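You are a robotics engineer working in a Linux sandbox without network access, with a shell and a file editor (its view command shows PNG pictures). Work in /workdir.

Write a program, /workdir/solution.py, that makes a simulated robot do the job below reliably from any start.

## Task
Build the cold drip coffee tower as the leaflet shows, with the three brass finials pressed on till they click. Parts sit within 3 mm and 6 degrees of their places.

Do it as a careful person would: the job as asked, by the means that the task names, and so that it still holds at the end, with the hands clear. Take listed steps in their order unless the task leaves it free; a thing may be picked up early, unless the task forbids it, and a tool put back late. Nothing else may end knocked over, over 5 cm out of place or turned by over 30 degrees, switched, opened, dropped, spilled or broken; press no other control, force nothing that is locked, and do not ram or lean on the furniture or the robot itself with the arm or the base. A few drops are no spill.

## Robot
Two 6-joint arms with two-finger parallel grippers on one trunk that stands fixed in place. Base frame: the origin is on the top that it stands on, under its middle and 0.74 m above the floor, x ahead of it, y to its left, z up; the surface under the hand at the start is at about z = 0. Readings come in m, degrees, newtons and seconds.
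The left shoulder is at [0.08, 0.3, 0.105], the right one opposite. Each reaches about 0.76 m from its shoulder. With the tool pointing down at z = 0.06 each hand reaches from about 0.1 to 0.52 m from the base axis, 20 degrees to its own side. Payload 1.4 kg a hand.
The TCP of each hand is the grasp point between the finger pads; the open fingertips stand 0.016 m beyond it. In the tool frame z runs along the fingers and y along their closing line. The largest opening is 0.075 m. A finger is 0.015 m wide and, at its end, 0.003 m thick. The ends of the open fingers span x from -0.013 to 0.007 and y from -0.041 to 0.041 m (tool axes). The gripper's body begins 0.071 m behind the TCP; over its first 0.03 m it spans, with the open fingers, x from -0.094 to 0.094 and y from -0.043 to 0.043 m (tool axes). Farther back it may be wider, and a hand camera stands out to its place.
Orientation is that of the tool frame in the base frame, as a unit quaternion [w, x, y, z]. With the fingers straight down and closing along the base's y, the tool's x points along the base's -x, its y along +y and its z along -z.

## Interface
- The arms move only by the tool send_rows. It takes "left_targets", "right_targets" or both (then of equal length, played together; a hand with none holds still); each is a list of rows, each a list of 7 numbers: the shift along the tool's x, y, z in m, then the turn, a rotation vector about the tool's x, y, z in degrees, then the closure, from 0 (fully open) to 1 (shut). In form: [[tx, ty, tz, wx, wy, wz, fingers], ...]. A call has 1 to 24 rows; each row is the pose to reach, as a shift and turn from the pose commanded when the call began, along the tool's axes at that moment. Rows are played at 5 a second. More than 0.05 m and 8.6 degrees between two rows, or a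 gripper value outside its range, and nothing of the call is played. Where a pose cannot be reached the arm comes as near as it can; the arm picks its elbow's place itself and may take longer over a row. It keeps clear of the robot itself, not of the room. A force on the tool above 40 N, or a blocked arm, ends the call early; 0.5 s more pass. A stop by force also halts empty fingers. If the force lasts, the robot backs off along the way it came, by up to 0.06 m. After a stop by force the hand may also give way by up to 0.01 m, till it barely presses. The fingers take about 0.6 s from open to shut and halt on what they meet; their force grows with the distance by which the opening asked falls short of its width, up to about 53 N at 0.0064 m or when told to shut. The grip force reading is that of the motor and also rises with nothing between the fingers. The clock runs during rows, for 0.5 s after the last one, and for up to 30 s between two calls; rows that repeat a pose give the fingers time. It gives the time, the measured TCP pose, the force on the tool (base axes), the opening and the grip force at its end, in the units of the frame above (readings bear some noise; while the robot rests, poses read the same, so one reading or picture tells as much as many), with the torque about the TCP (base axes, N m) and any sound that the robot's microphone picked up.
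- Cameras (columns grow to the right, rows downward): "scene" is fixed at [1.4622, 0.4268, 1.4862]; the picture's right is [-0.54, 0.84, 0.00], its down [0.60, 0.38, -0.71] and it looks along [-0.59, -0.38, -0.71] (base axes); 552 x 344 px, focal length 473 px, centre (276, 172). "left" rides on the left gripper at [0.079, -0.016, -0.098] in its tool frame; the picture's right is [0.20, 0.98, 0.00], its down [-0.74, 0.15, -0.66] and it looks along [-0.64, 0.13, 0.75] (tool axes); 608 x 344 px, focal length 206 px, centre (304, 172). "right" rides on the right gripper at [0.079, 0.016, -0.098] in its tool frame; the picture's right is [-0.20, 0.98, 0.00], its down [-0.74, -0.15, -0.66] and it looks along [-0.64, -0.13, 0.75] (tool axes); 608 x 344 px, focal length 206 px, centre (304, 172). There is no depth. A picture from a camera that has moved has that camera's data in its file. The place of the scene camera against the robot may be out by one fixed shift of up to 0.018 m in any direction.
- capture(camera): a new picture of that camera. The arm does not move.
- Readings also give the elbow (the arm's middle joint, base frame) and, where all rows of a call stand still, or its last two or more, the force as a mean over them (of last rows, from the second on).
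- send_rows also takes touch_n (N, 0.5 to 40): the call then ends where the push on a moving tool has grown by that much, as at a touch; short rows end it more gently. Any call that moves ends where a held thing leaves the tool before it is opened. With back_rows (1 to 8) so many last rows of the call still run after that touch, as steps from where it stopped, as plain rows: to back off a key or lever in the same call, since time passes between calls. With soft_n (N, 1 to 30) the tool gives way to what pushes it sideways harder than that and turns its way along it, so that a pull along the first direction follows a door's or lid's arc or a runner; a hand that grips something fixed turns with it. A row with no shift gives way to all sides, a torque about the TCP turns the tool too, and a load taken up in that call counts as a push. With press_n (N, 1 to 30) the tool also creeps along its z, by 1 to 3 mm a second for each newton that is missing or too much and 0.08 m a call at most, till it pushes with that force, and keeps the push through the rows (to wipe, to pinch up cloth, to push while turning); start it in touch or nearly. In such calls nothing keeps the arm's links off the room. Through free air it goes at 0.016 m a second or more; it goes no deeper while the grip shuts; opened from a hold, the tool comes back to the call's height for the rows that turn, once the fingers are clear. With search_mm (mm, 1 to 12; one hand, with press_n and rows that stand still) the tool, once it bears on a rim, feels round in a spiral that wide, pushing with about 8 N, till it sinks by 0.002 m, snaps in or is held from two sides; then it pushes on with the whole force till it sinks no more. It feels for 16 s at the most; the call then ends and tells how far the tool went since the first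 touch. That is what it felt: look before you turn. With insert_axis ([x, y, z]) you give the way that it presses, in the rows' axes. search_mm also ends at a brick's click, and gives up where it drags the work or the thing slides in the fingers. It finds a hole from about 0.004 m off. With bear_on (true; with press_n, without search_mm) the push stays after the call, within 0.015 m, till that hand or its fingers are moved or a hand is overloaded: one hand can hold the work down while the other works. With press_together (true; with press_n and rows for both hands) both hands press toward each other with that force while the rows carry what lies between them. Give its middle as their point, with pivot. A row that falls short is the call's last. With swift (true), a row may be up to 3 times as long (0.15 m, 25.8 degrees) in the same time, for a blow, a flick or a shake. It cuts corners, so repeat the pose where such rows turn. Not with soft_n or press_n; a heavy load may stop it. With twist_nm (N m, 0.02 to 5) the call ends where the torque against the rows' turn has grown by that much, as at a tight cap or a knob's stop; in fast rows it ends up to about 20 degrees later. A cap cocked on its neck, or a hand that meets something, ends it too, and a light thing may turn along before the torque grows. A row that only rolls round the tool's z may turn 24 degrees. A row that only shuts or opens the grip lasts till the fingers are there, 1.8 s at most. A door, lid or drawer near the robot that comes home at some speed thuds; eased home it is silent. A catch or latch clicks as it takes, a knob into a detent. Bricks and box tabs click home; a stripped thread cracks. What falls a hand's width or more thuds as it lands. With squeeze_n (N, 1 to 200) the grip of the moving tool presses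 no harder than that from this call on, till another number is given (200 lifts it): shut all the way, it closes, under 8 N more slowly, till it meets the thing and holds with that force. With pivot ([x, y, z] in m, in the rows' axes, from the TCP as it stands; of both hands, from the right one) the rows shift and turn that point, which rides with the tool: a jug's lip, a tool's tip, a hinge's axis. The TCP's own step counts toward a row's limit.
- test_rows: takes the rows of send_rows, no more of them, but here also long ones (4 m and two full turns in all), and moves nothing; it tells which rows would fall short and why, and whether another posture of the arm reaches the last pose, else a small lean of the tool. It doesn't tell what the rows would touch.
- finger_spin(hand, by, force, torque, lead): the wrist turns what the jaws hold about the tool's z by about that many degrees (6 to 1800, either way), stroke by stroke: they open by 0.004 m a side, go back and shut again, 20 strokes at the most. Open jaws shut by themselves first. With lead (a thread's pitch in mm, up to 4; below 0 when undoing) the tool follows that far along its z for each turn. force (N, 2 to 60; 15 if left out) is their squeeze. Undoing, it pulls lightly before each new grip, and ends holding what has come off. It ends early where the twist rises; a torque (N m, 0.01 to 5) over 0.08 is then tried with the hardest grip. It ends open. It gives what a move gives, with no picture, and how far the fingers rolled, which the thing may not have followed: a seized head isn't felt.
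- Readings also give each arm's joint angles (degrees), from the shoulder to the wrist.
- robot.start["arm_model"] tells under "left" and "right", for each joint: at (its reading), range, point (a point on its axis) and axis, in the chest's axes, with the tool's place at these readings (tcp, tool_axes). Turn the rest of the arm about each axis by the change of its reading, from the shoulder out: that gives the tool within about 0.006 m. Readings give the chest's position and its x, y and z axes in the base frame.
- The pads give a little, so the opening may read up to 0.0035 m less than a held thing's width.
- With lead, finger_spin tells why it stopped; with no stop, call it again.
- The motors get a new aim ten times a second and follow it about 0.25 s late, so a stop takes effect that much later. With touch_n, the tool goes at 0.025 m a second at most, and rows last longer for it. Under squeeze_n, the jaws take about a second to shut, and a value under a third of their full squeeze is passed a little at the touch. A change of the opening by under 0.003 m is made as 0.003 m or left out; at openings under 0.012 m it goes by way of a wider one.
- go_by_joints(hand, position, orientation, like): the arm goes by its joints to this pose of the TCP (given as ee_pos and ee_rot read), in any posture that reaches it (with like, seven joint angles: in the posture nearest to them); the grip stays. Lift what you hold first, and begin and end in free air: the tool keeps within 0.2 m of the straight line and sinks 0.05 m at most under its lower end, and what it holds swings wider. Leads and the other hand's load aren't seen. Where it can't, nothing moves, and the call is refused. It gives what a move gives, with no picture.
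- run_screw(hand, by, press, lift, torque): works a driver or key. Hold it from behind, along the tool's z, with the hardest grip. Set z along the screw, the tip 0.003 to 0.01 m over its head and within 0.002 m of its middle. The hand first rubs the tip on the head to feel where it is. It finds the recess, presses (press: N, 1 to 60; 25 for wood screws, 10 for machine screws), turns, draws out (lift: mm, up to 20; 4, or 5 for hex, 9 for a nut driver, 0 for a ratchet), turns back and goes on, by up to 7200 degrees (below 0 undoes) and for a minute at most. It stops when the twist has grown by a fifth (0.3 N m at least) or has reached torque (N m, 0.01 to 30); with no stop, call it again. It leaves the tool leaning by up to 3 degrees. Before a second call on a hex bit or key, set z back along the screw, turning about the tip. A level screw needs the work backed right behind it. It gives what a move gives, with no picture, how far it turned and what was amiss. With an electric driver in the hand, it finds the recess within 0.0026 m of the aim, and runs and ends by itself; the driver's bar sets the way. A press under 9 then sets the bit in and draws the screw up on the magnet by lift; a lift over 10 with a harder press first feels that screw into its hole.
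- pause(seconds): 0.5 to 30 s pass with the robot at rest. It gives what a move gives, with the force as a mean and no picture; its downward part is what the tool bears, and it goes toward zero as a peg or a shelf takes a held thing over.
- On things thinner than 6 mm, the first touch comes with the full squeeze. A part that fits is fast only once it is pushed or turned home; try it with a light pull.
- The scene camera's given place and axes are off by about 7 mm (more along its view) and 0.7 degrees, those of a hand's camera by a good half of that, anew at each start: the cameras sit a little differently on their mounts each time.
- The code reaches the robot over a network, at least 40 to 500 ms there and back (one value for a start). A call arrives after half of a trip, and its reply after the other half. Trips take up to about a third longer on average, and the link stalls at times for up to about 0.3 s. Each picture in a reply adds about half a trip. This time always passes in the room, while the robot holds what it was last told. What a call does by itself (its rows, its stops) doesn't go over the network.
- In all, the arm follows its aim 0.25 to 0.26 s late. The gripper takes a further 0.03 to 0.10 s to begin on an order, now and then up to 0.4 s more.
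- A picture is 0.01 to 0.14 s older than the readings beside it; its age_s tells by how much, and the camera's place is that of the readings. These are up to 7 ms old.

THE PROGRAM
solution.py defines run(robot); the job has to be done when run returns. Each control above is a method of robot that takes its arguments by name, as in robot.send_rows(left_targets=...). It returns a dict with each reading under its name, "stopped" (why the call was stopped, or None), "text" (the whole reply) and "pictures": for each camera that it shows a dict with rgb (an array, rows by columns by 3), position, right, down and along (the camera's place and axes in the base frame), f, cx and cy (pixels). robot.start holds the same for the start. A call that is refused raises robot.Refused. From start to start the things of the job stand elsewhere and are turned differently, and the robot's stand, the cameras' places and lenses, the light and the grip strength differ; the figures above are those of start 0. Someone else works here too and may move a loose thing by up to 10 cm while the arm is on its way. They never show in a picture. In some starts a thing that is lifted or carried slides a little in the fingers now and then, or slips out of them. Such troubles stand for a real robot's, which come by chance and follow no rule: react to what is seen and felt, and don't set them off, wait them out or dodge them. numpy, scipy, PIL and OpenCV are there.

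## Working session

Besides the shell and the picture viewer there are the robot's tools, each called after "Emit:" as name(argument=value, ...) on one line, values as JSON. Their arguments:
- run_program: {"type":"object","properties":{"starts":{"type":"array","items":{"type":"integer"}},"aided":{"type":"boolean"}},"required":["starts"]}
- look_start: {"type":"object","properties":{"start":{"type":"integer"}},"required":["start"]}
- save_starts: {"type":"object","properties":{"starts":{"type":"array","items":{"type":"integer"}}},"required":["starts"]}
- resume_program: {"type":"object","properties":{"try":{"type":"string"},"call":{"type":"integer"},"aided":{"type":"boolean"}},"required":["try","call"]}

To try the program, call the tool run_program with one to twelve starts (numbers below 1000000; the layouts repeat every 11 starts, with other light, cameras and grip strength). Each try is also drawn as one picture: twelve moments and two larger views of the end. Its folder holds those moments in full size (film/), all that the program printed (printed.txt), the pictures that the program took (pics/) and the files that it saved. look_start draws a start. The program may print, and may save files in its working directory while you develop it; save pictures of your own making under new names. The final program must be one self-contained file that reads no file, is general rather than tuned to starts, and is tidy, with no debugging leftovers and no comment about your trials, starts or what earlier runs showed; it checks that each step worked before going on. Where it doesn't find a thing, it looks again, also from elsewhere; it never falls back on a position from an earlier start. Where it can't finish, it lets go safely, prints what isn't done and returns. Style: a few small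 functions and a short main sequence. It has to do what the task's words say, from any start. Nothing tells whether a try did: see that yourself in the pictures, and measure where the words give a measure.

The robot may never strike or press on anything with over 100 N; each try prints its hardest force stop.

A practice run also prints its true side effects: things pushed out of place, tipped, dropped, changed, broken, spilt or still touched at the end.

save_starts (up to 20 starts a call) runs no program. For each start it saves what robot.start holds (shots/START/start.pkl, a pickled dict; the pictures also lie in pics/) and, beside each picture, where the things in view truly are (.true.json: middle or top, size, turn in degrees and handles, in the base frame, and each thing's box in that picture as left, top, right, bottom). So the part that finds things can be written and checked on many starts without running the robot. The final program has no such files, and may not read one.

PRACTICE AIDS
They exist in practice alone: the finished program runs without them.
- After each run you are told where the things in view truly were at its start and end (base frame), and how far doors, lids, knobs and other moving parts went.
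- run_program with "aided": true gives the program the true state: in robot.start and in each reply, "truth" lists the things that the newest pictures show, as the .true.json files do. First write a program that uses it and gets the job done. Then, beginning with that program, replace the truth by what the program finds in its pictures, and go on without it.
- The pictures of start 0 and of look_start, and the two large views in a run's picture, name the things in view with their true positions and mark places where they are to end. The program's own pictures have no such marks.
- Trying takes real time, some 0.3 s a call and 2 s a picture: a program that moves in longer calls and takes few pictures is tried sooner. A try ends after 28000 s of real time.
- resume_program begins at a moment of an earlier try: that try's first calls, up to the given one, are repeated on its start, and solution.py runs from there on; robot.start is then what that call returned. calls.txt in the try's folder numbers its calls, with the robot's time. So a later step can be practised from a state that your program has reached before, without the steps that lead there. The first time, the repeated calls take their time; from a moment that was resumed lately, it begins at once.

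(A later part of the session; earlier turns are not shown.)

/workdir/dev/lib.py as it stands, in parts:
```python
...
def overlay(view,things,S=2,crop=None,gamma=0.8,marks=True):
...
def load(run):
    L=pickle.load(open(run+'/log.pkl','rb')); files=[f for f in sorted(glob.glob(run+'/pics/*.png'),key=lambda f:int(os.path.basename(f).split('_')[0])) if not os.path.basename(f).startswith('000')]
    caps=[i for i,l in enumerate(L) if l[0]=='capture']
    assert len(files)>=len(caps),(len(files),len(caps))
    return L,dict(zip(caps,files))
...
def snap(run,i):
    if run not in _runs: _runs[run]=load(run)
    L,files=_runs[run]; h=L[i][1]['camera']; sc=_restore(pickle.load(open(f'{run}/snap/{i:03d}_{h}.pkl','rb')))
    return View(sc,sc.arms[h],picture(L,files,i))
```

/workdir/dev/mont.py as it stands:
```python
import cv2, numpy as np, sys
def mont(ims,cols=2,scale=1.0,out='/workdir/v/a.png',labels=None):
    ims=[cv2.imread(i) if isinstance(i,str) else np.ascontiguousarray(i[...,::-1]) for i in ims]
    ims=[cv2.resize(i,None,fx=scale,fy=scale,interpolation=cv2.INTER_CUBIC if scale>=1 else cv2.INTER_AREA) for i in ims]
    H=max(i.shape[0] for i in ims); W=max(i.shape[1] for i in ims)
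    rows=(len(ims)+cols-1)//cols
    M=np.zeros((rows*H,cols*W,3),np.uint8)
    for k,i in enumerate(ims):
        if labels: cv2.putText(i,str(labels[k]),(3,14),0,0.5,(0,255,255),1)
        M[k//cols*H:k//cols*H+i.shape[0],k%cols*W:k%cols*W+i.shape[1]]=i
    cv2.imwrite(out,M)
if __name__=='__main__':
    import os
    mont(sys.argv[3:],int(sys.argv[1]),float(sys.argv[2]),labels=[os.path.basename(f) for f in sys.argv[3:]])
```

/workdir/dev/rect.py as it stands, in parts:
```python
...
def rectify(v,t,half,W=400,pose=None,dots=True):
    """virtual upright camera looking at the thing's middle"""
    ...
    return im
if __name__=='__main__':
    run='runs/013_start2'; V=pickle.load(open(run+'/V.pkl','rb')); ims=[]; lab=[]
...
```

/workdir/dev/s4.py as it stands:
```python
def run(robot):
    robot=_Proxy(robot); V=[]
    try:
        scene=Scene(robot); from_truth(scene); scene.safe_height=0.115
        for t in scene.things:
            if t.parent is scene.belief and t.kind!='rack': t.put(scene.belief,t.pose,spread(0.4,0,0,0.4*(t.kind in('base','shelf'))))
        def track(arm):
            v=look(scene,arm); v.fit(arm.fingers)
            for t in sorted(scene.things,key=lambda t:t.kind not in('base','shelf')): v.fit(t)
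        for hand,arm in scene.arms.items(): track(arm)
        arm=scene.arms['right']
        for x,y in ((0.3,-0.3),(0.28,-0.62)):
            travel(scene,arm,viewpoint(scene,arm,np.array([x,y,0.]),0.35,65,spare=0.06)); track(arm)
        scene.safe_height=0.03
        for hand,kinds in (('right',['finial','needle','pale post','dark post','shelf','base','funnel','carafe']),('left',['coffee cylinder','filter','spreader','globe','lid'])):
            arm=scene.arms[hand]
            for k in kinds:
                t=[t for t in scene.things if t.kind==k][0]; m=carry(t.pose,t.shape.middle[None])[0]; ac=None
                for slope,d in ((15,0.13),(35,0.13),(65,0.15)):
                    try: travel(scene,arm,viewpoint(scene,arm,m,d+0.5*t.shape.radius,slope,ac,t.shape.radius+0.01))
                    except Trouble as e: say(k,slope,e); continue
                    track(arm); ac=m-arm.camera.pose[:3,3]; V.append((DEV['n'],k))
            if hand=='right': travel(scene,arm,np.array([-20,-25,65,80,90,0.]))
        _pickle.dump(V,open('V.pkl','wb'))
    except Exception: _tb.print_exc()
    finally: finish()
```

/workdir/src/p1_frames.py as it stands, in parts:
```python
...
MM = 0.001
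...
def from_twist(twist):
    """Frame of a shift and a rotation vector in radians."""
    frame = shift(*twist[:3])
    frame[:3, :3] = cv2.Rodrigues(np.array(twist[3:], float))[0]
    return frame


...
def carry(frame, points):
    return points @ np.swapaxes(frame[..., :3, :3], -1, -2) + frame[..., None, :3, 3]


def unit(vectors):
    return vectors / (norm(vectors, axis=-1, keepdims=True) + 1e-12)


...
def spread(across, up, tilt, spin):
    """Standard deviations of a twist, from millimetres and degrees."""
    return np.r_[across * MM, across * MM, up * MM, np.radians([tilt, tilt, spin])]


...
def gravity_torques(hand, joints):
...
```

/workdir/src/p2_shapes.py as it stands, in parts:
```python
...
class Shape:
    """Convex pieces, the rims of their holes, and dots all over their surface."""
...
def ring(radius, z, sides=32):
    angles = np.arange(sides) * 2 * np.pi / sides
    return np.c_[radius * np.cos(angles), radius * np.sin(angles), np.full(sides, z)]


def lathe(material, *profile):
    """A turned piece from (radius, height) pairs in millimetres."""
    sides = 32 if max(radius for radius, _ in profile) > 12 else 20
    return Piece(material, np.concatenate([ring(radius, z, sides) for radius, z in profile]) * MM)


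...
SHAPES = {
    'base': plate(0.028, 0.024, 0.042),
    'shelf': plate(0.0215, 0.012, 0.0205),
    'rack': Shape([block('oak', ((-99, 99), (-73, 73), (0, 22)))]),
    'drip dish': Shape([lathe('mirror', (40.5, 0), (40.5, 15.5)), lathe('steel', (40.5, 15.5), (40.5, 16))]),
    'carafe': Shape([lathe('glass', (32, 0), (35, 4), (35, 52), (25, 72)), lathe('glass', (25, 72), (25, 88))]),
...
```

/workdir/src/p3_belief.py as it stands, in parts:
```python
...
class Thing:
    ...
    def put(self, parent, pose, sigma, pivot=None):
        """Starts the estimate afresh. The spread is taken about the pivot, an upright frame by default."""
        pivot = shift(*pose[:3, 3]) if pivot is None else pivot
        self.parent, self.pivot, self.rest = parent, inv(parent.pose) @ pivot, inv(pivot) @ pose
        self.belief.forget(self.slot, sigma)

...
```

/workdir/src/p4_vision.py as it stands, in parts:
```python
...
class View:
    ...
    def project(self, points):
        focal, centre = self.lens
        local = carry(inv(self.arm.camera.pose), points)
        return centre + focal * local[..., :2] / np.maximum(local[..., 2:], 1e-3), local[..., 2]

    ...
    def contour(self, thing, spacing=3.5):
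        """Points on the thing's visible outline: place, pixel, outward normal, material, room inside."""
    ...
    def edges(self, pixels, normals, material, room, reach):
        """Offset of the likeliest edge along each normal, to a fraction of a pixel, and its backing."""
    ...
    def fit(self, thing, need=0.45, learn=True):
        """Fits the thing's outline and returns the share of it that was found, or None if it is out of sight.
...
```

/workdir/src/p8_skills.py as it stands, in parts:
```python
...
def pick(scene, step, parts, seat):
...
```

View /workdir/v/a.png

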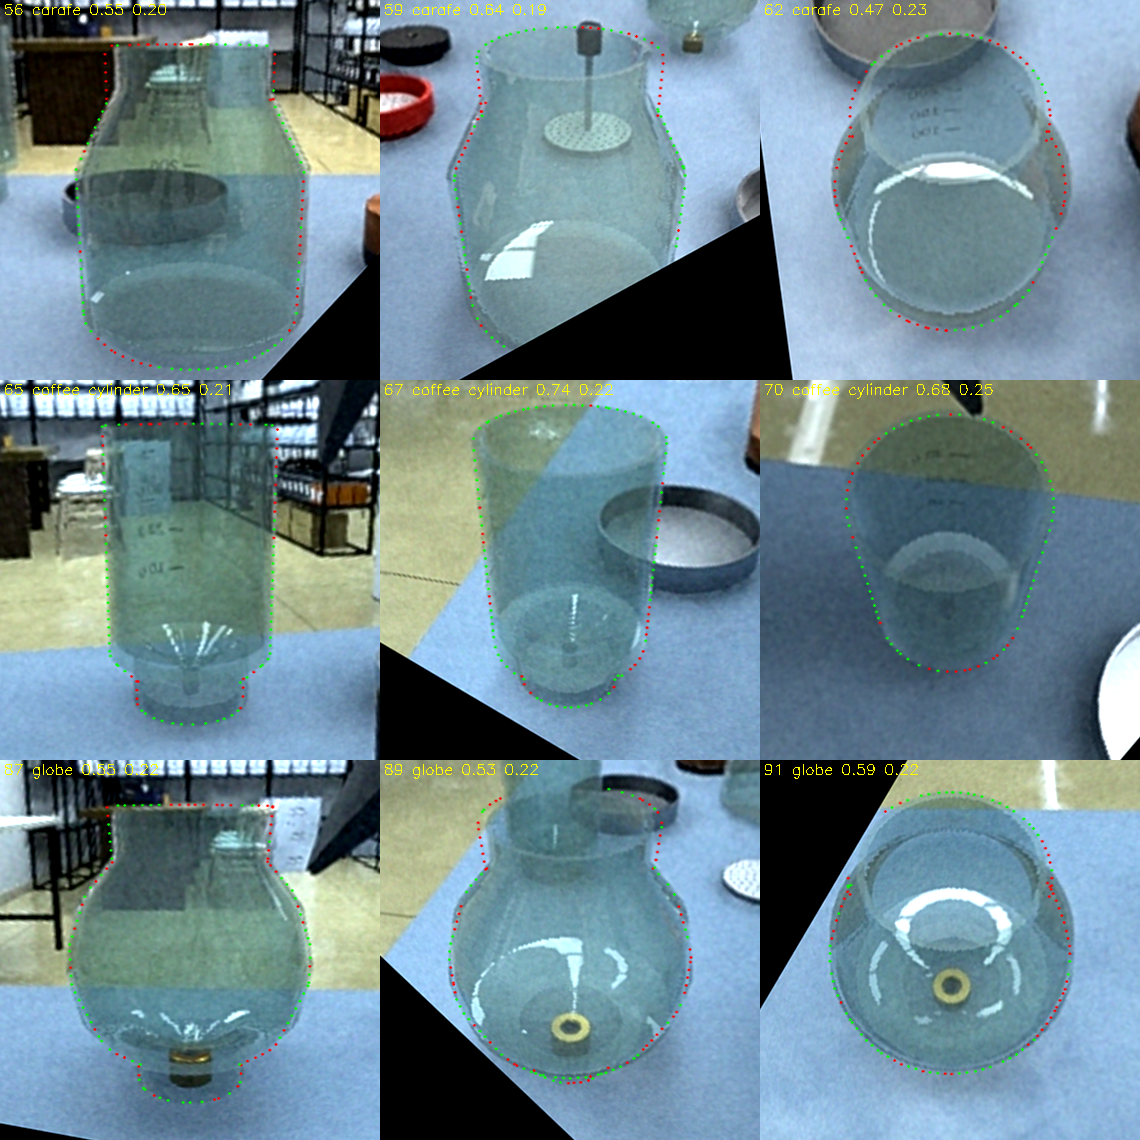

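```bash
cd /workdir && python3 dev/rect.py 'funnel,filter,spreader,lid' 3 && cp v/a.png v/b.png && python3 dev/rect.py 'finial,needle,pale post,dark post' 4
```

```text
(no output)
```

View /workdir/v/b.png

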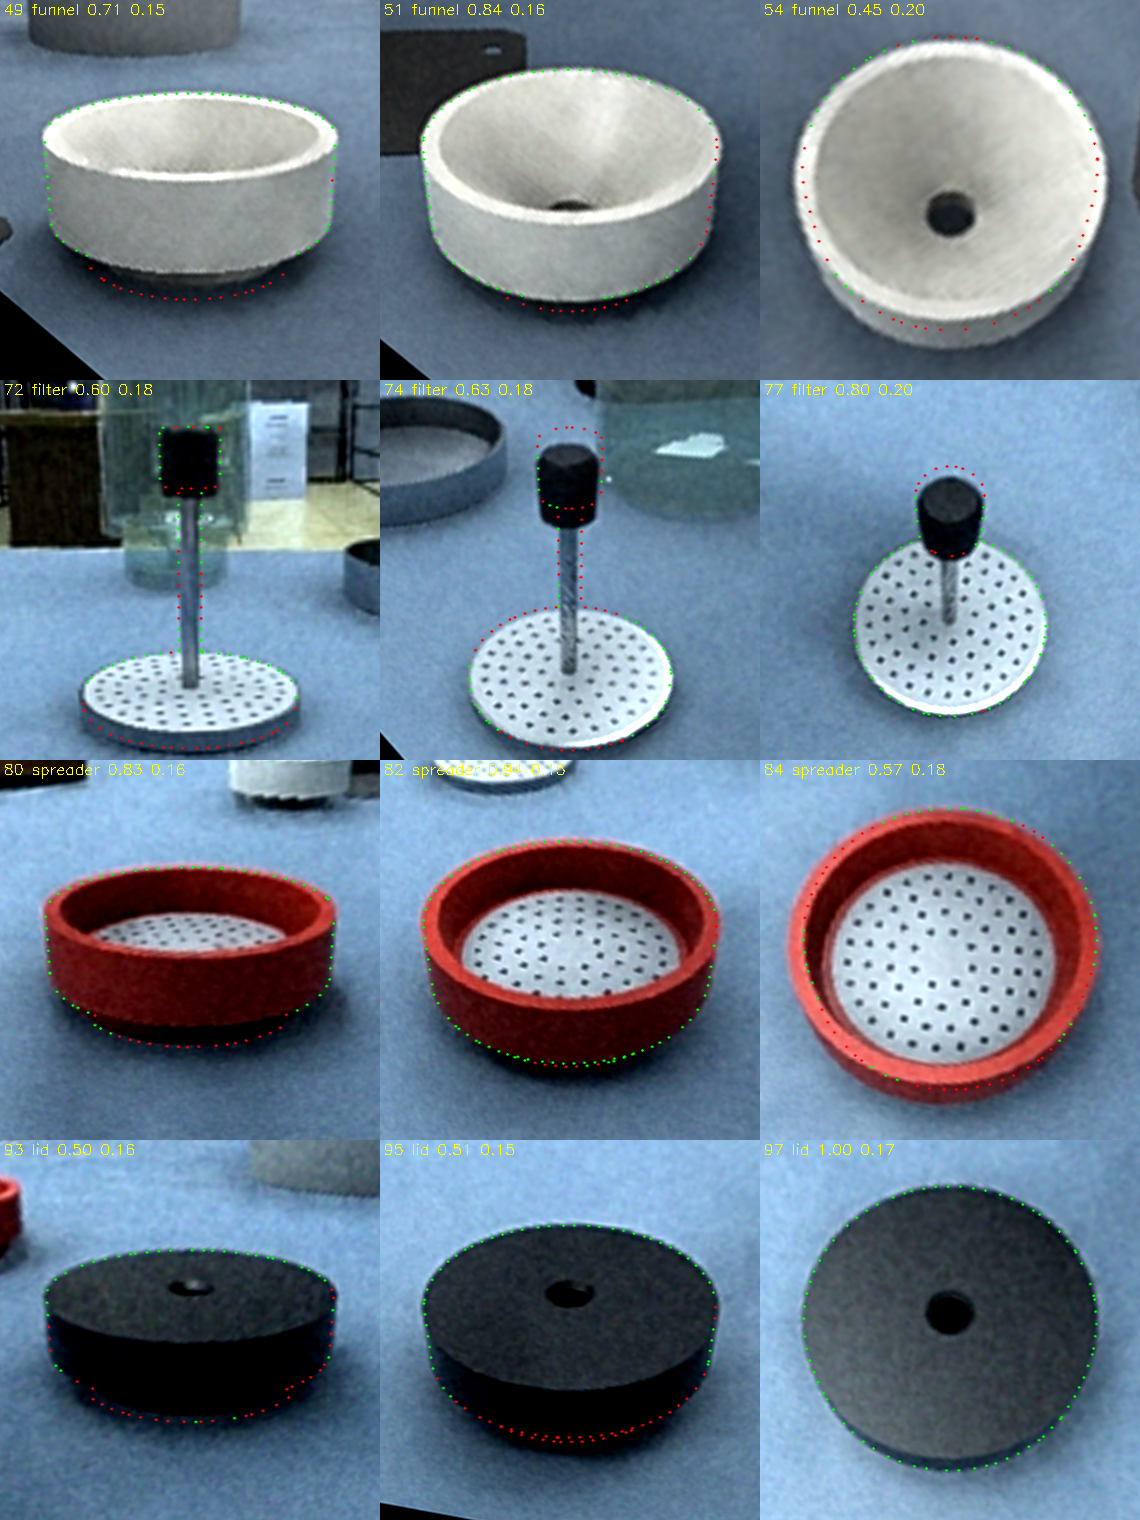

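View /workdir/v/a.png

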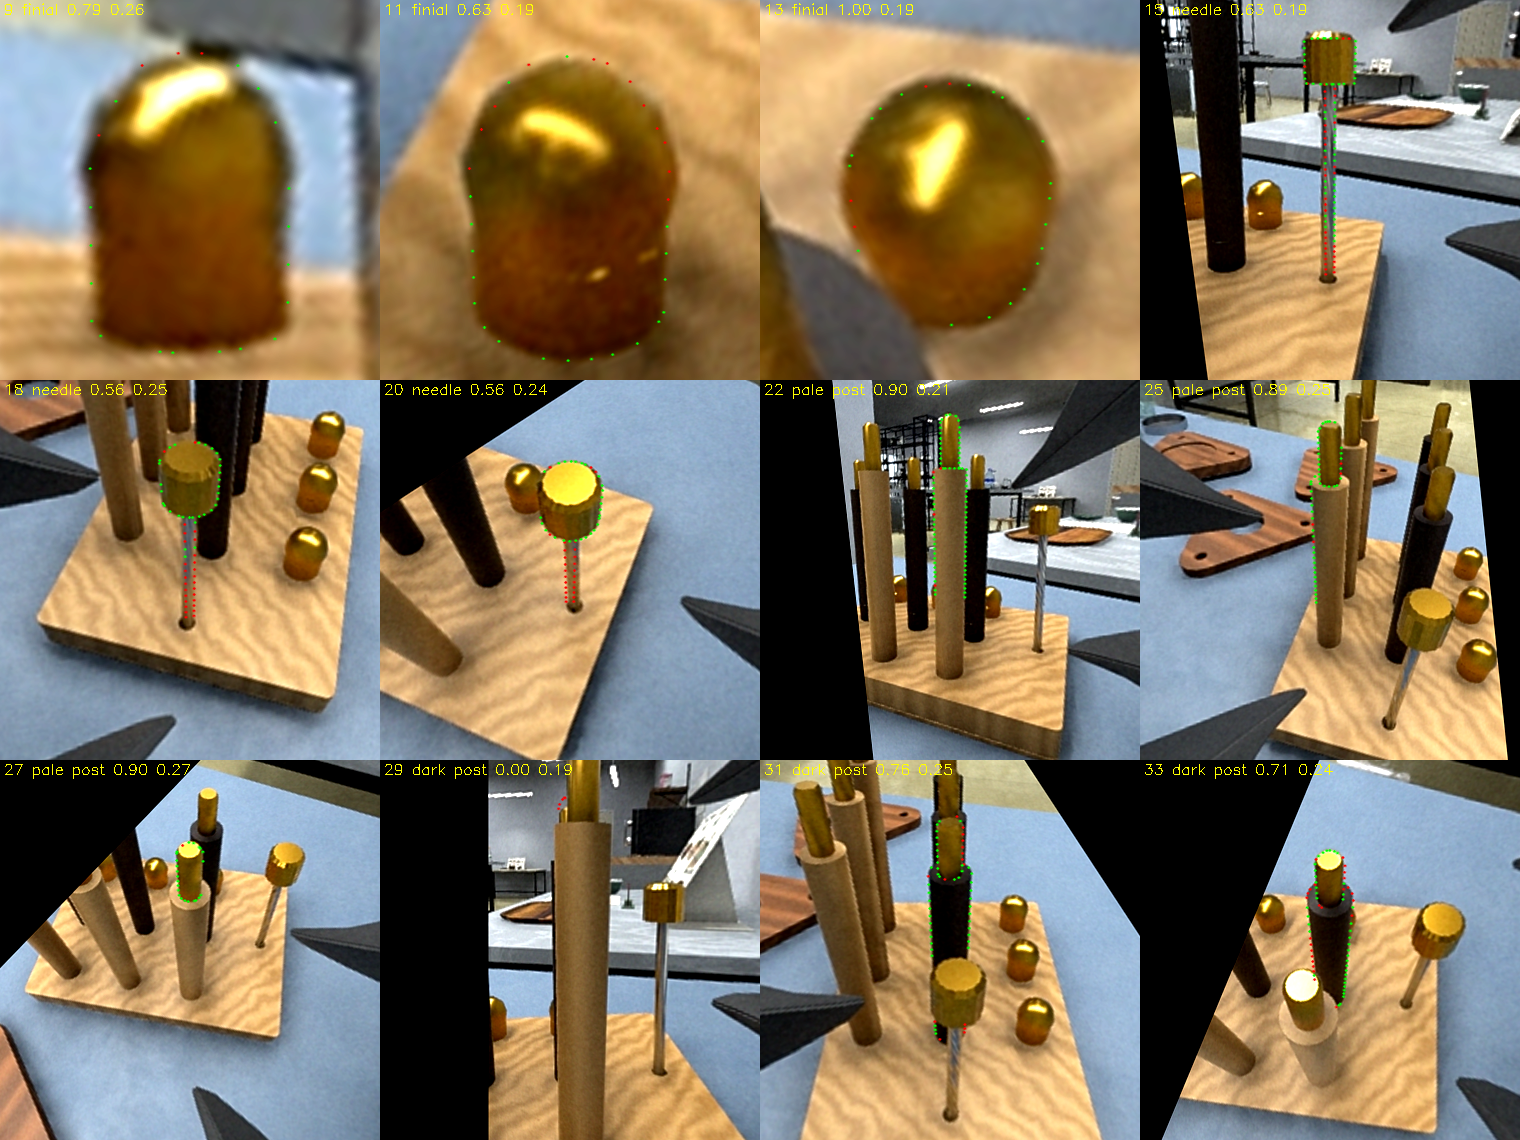

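```bash
cd /workdir && cat > /tmp/x.py <<'E'
import sys; sys.path.insert(0,'/workdir/dev')
from lib import *
run='runs/013_start2'; ims=[]
for i in(54,84):
    v=snap(run,i); sc=v.scene; print(v.arm.joints, sc.belief.mean[v.arm.errors].reshape(4,6).round(2),np.sqrt(np.diag(sc.belief.cov))[v.arm.errors].reshape(4,6).round(2),sc.belief.mean[v.arm.stand],sc.belief.mean[v.arm.lens],sep='\n'); print('gravity',gravity_torques(v.arm.hand,v.arm.joints))
    v.fit(v.arm.fingers); ims.append(overlay(v,sc.things,1.25))
    for t in sorted(sc.things,key=lambda t:t.kind not in('base','shelf')):
        s=v.fit(t)
        if s is not None: print(t.kind,round(s,2),sc.belief.mean[v.arm.errors][-6:].round(2),(sc.belief.mean[t.slot][:3]*1000).round(1))
    ims.append(overlay(v,sc.things,1.25))
mont(ims,2,1)
E
python3 /tmp/x.py
```

```text
[ 32.2 -11.6 126.2  81.1  89.8  71.2]
[[ 0.1   0.89 -1.22 -2.75  0.08 -1.45]
 [ 0.    0.04  0.04  0.28 -0.04 -0.  ]
 [ 0.    0.13  0.    0.05  0.2  -0.17]
 [-0.03 -0.02  0.02 -0.07  0.01  0.  ]]
[[0.09 0.33 0.39 0.16 0.12 0.12]
 [0.   0.03 0.07 0.16 0.67 0.1 ]
 [0.   0.28 0.   0.07 0.21 0.27]
 [0.25 0.25 0.2  0.25 0.4  0.4 ]]
[-0.0063  0.0019  0.0013  0.0028 -0.0144  0.    ]
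[-0.0023  0.2505 -0.1844]
gravity [ 0.      3.0058  4.7504 -0.4748  0.0304  0.008 ]
base 0.54 [ 0.03  0.07  0.09 -0.07 -0.36  0.1 ] [ 0.1 -0.3  0. ]
shelf 0.27 [ 0.03  0.07  0.09 -0.07 -0.36  0.1 ] [0.3 0.5 0. ]
dark post 0.93 [ 0.33  0.25  0.16 -0.02  0.09 -0.15] [-3.7 -0.2  0. ]
pale post 0.94 [ 0.34  0.23  0.16 -0.02  0.06 -0.08] [-3.4 -0.6  0. ]
pale post 0.89 [ 0.4   0.18  0.18 -0.05  0.11 -0.02] [-3.4 -0.5  0. ]
drip dish 0.0 [ 0.4   0.18  0.18 -0.05  0.11 -0.02] [-0.4 -0.7  0. ]
carafe 0.35 [ 0.4   0.18  0.18 -0.05  0.11 -0.02] [-0.1  0.1  0. ]
funnel 0.96 [-0.4   0.78  0.34 -0.79  0.62 -0.25] [0.6 0.2 0. ]
[ 75.4  10.7 102.5  56.5  86.  -55.5]
[[ 0.03  0.8  -1.76  1.25 -0.51 -0.23]
 [ 0.   -0.06 -0.01  0.76 -0.09 -0.  ]
 [ 0.    0.11  0.    0.04  0.19 -0.01]
 [-0.1   0.21  0.02  0.01  0.   -0.  ]]
[[0.17 0.5  0.91 0.49 0.2  0.2 ]
 [0.   0.05 0.14 0.26 0.86 0.1 ]
 [0.   0.29 0.   0.1  0.25 0.29]
 [0.21 0.21 0.2  0.25 0.4  0.4 ]]
[ 0.0068  0.0022 -0.0059  0.0033 -0.0037  0.    ]
[ 0.0004  0.2737 -0.3259]
gravity [0.     7.1489 5.538  0.2899 0.0104 0.0034]
base 0.28 [-0.1   0.21  0.01  0.01  0.   -0.  ] [ 0.2 -0.4  0. ]
shelf 0.89 [-0.08  0.34  0.15  0.16  0.    0.03] [-0.6  0.6  0. ]
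drip dish 0.0 [-0.08  0.34  0.15  0.16  0.    0.03] [-0.5 -0.5  0. ]
carafe 0.55 [ 0.14  0.36  0.07  0.12 -0.14  0.51] [ 0.1 -0.   0. ]
funnel 0.72 [ 0.2   0.48  0.11 -0.01  0.06  0.48] [0.9 0.2 0. ]
filter 0.47 [0.22 0.41 0.14 0.04 0.08 0.5 ] [-0.3  0.3  0. ]
spreader 0.92 [ 0.13  0.55  0.11 -0.11 -0.01  0.43] [ 0.2 -0.1  0. ]
```

View /workdir/v/a.png

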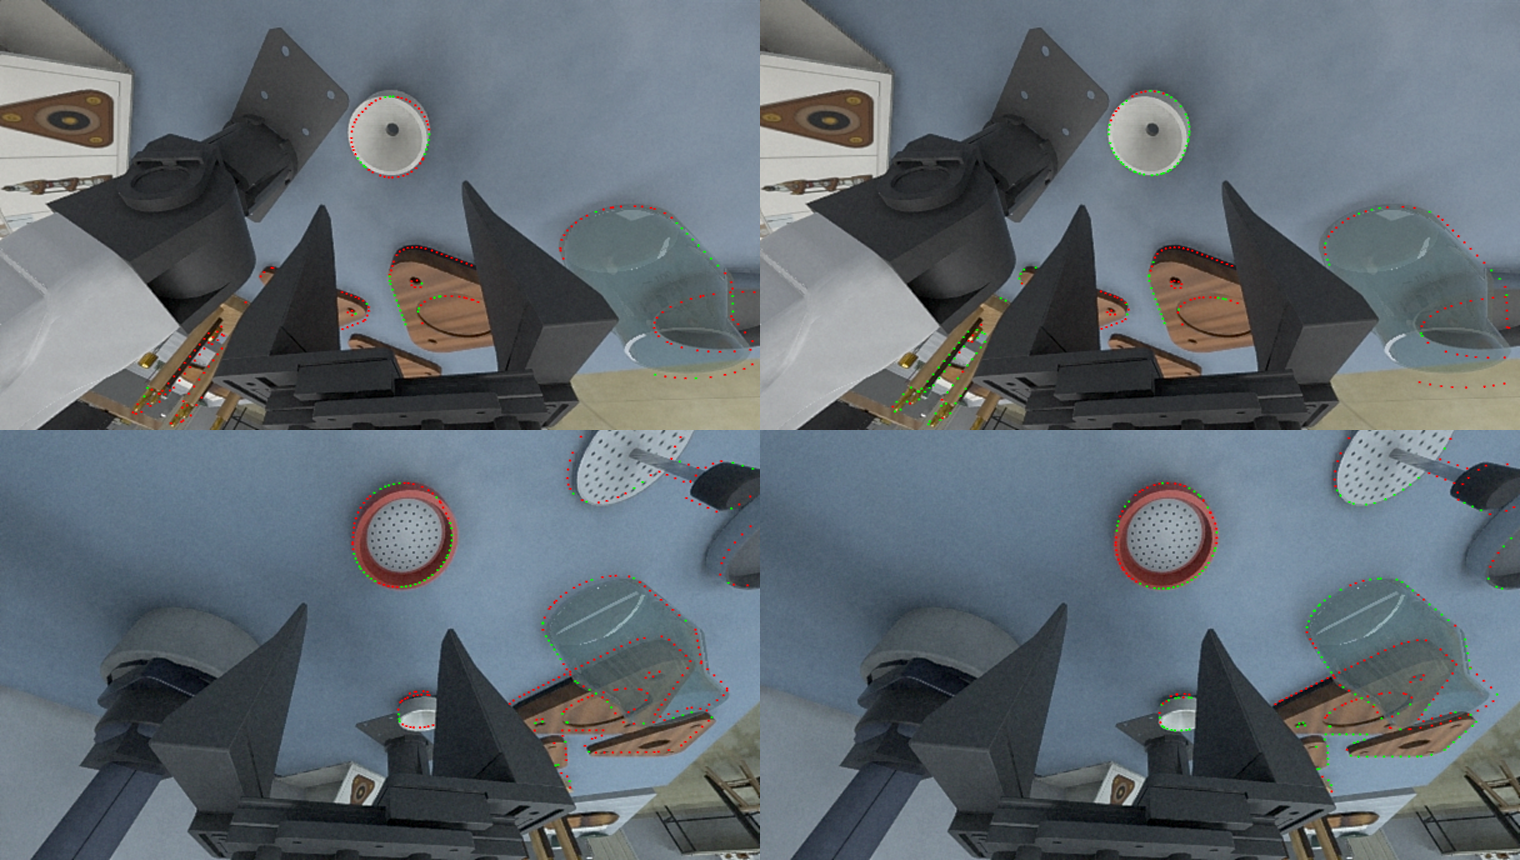

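```bash
cd /workdir && cat > dev/shapefit.py <<'E'
from rect import *
def poly_dist(uv,e):
    h=uv[cv2.convexHull(uv.astype(np.float32),returnPoints=False)[:,0]]
    d=np.roll(h,-1,0)-h; n=unit(np.c_[d[:,1],-d[:,0]]); n*=np.sign(((h-h.mean(0))*n).sum(1))[:,None]
    return ((e[:,None]-h[None])*n[None]).sum(2).max(1)
def shapefit(kind,make,p0,sig,pics,its=4,pick=None,tilt=0.7):
    """make(p)-> [(material,(r,z),...)]"""
    p0,sig=np.array(p0,float),np.array(sig,float); p=p0.copy(); n=len(p)
    for it in range(its):
        SHAPES[kind]=Shape([lathe(*a) for a in make(p)]); data=[]; ims=[]; shs=[]
        for run,i in pics:
            v=snap(run,i); sc=v.scene; t=pick(sc) if pick else [t for t in sc.things if t.kind==kind][0]; v.fit(v.arm.fingers)
            t.put(t.parent,t.pose,spread(4,4,tilt,0)); s=v.fit(t,need=0.1); shs.append(s)
            if not s or s<0.25: continue
            t.put(t.parent,t.pose,spread(1,1,tilt/2,0)); v.fit(t,need=0.1)
            P,uv,nn,m,room=v.contour(t,2); off,b=v.edges(uv,nn,m,room,3 if it<2 else 1.5); ok=b>0.4; e=(uv+off[:,None]*nn)[ok]
            C=inv(v.arm.camera.pose)@t.pose; f,c=v.lens
            D=np.array([abs(poly_dist(v.project(carry(t.pose,q.corners))[0],uv[ok])) for q in t.shape.pieces]).argmin(0)
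            data.append((C,f,c,e,D))
            if it==its-1: ims.append(rectify(v,t,max(t.shape.high-t.shape.low)*0.68,300))
        SM=np.r_[[0.004]*3,np.radians([tilt,tilt])]
        def one(p,d,m):
            C,f,c,e,D=d; out=[]; T=C@from_twist(np.r_[m,0])
            for k,a in enumerate(make(p)):
                if (D==k).any():
                    X=carry(T,np.concatenate([ring(r,z,32) for r,z in a[1:]])*MM); out.append(poly_dist(X[:,:2]/X[:,2:]*f+c,e[D==k]))
            return np.concatenate(out)
        z=(p-p0)/sig; M=[np.zeros(5) for d in data]
        for gn in range(4):
            H=np.eye(n); g=z.copy(); keep=[]; al=[]
            for d,m in zip(data,M):
                f=lambda x:one(p0+sig*x[:n],d,x[n:]*SM); x=np.r_[z,m]; r=f(x); J=np.stack([(f(x+1e-2*e)-r)/1e-2 for e in np.eye(n+5)],1)
                w=1/(1+(r/0.6)**2)/0.7; A=J.T@(J*w[:,None]); bb=J.T@(w*r); Di=inv(A[n:,n:]+np.eye(5)); b2=bb[n:]+m
                H+=A[:n,:n]-A[:n,n:]@Di@A[n:,:n]; g+=bb[:n]-A[:n,n:]@Di@b2; keep.append((Di,A[n:,:n],b2)); al.append(r)
            dz=-np.linalg.solve(H,g); z+=dz; M=[m-Di@(b2+B@dz) for m,(Di,B,b2) in zip(M,keep)]
        p=p0+sig*z
    print(kind,p.round(1),'±',(sig*np.sqrt(np.diag(inv(H)))).round(1),'res',np.median(abs(np.concatenate(al))).round(2),np.array(shs,float).round(2))
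    return ims
R13='runs/013_start2'; V=pickle.load(open(R13+'/V.pkl','rb'))
def of(*ks): return [(R13,i) for i,k in V if k in ks]
if __name__=='__main__':
    ims=[]
    ims+=shapefit('carafe',lambda p:[('glass',(p[0],0),(35,p[1]),(35,p[2]),(p[3],p[4])),('glass',(p[3],p[4]),(p[5],88))],[34,3,54,23,75,23],[2,1,4,2,4,2],of('carafe')+[('runs/011_start2',50),('runs/011_start2',55)])
    ims+=shapefit('coffee cylinder',lambda p:[('glass',(p[0],0),(p[1],p[2])),('glass',(p[3],p[2]),(28,p[4]),(28,95))],[18,18.5,11,23,15],[2,2,3,4,3],of('coffee cylinder'))
    ims+=shapefit('globe',lambda p:[('glass',(p[0],0),(p[0],p[1])),('glass',(p[2],p[1]),(p[3],20),(p[4],32),(41.5,p[5]),(p[6],58),(p[7],70),(p[8],p[9])),('glass',(p[8],p[9]),(p[10],98))],[18.5,11,21,33,39.5,45,40.5,34,25,82,25.5],[2,3,4,3,2,4,2,3,2,3,2],of('globe'))
    mont(ims,4,1)
    shapefit('funnel',lambda p:[('white',(p[0],0),(p[1],p[2])),('white',(26,p[2]),(26,24))],[17,19,8],[3,3,2],of('funnel'))
    shapefit('spreader',lambda p:[('red',(p[0],0),(p[1],p[2])),('red',(28,p[2]),(28,19))],[23,23,6],[3,3,2],of('spreader'))
    shapefit('lid',lambda p:[('black',(p[0],0),(p[1],p[2])),('black',(27,p[2]),(27,17))],[21,21,6],[3,3,2],of('lid'))
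    shapefit('filter',lambda p:[('mirror',(24.5,0),(24.5,p[0]-0.5)),('steel',(24.5,p[0]-0.5),(24.5,p[0])),('mirror',(2,p[0]),(2,p[1])),('black',(p[2],p[1]),(p[2],62))],[4,48,6],[2,3,1],of('filter'))
    shapefit('finial',lambda p:[('brass',(p[0],0),(p[1],p[2])),('brass',(p[1],p[2]),(p[3],18),(p[4],22),(p[5],26),(2,p[6]))],[9.7,9.7,13,10,9,6,28],[1,1,2,1,1,2,2],of('finial'))
E
python3 dev/shapefit.py
```

```text
carafe [30.6  4.8 54.7 22.6 77.6 22.9] ± [0.5 0.3 0.3 0.2 0.5 0.1] res 0.37 [0.69 0.68 0.8  0.81 0.77]
coffee cylinder [20.5 19.9 12.4 21.2 17.9] ± [0.3 0.5 2.2 2.7 0.4] res 0.41 [0.73 0.74 0.72]
globe [17.4 11.9 19.9 31.7 38.6 47.5 39.5 36.3 24.1 83.4 24.1] ± [0.3 2.1 3.  0.3 0.2 0.7 0.2 0.2 0.3 0.6 0.2] res 0.37 [0.61 0.73 0.96]
funnel [15.5 19.   8.4] ± [0.6 3.  0.3] res 0.08 [0.81 1.   0.96]
spreader [16.9 23.   5.6] ± [0.6 3.  0.3] res 0.17 [0.88 1.   0.97]
lid [24.9 21.   6.8] ± [0.3 3.  0.5] res 0.08 [0.59 0.6  1.  ]
filter [ 4.5 48.7  6. ] ± [0.4 0.3 0.1] res 0.13 [0.96 0.93 1.  ]
finial [ 9.6 10.  10.6 10.6  9.4  5.2 26.8] ± [0.3 0.2 0.9 0.2 0.3 0.7 1.2] res 0.16 [0.85 0.97 0.95]
```

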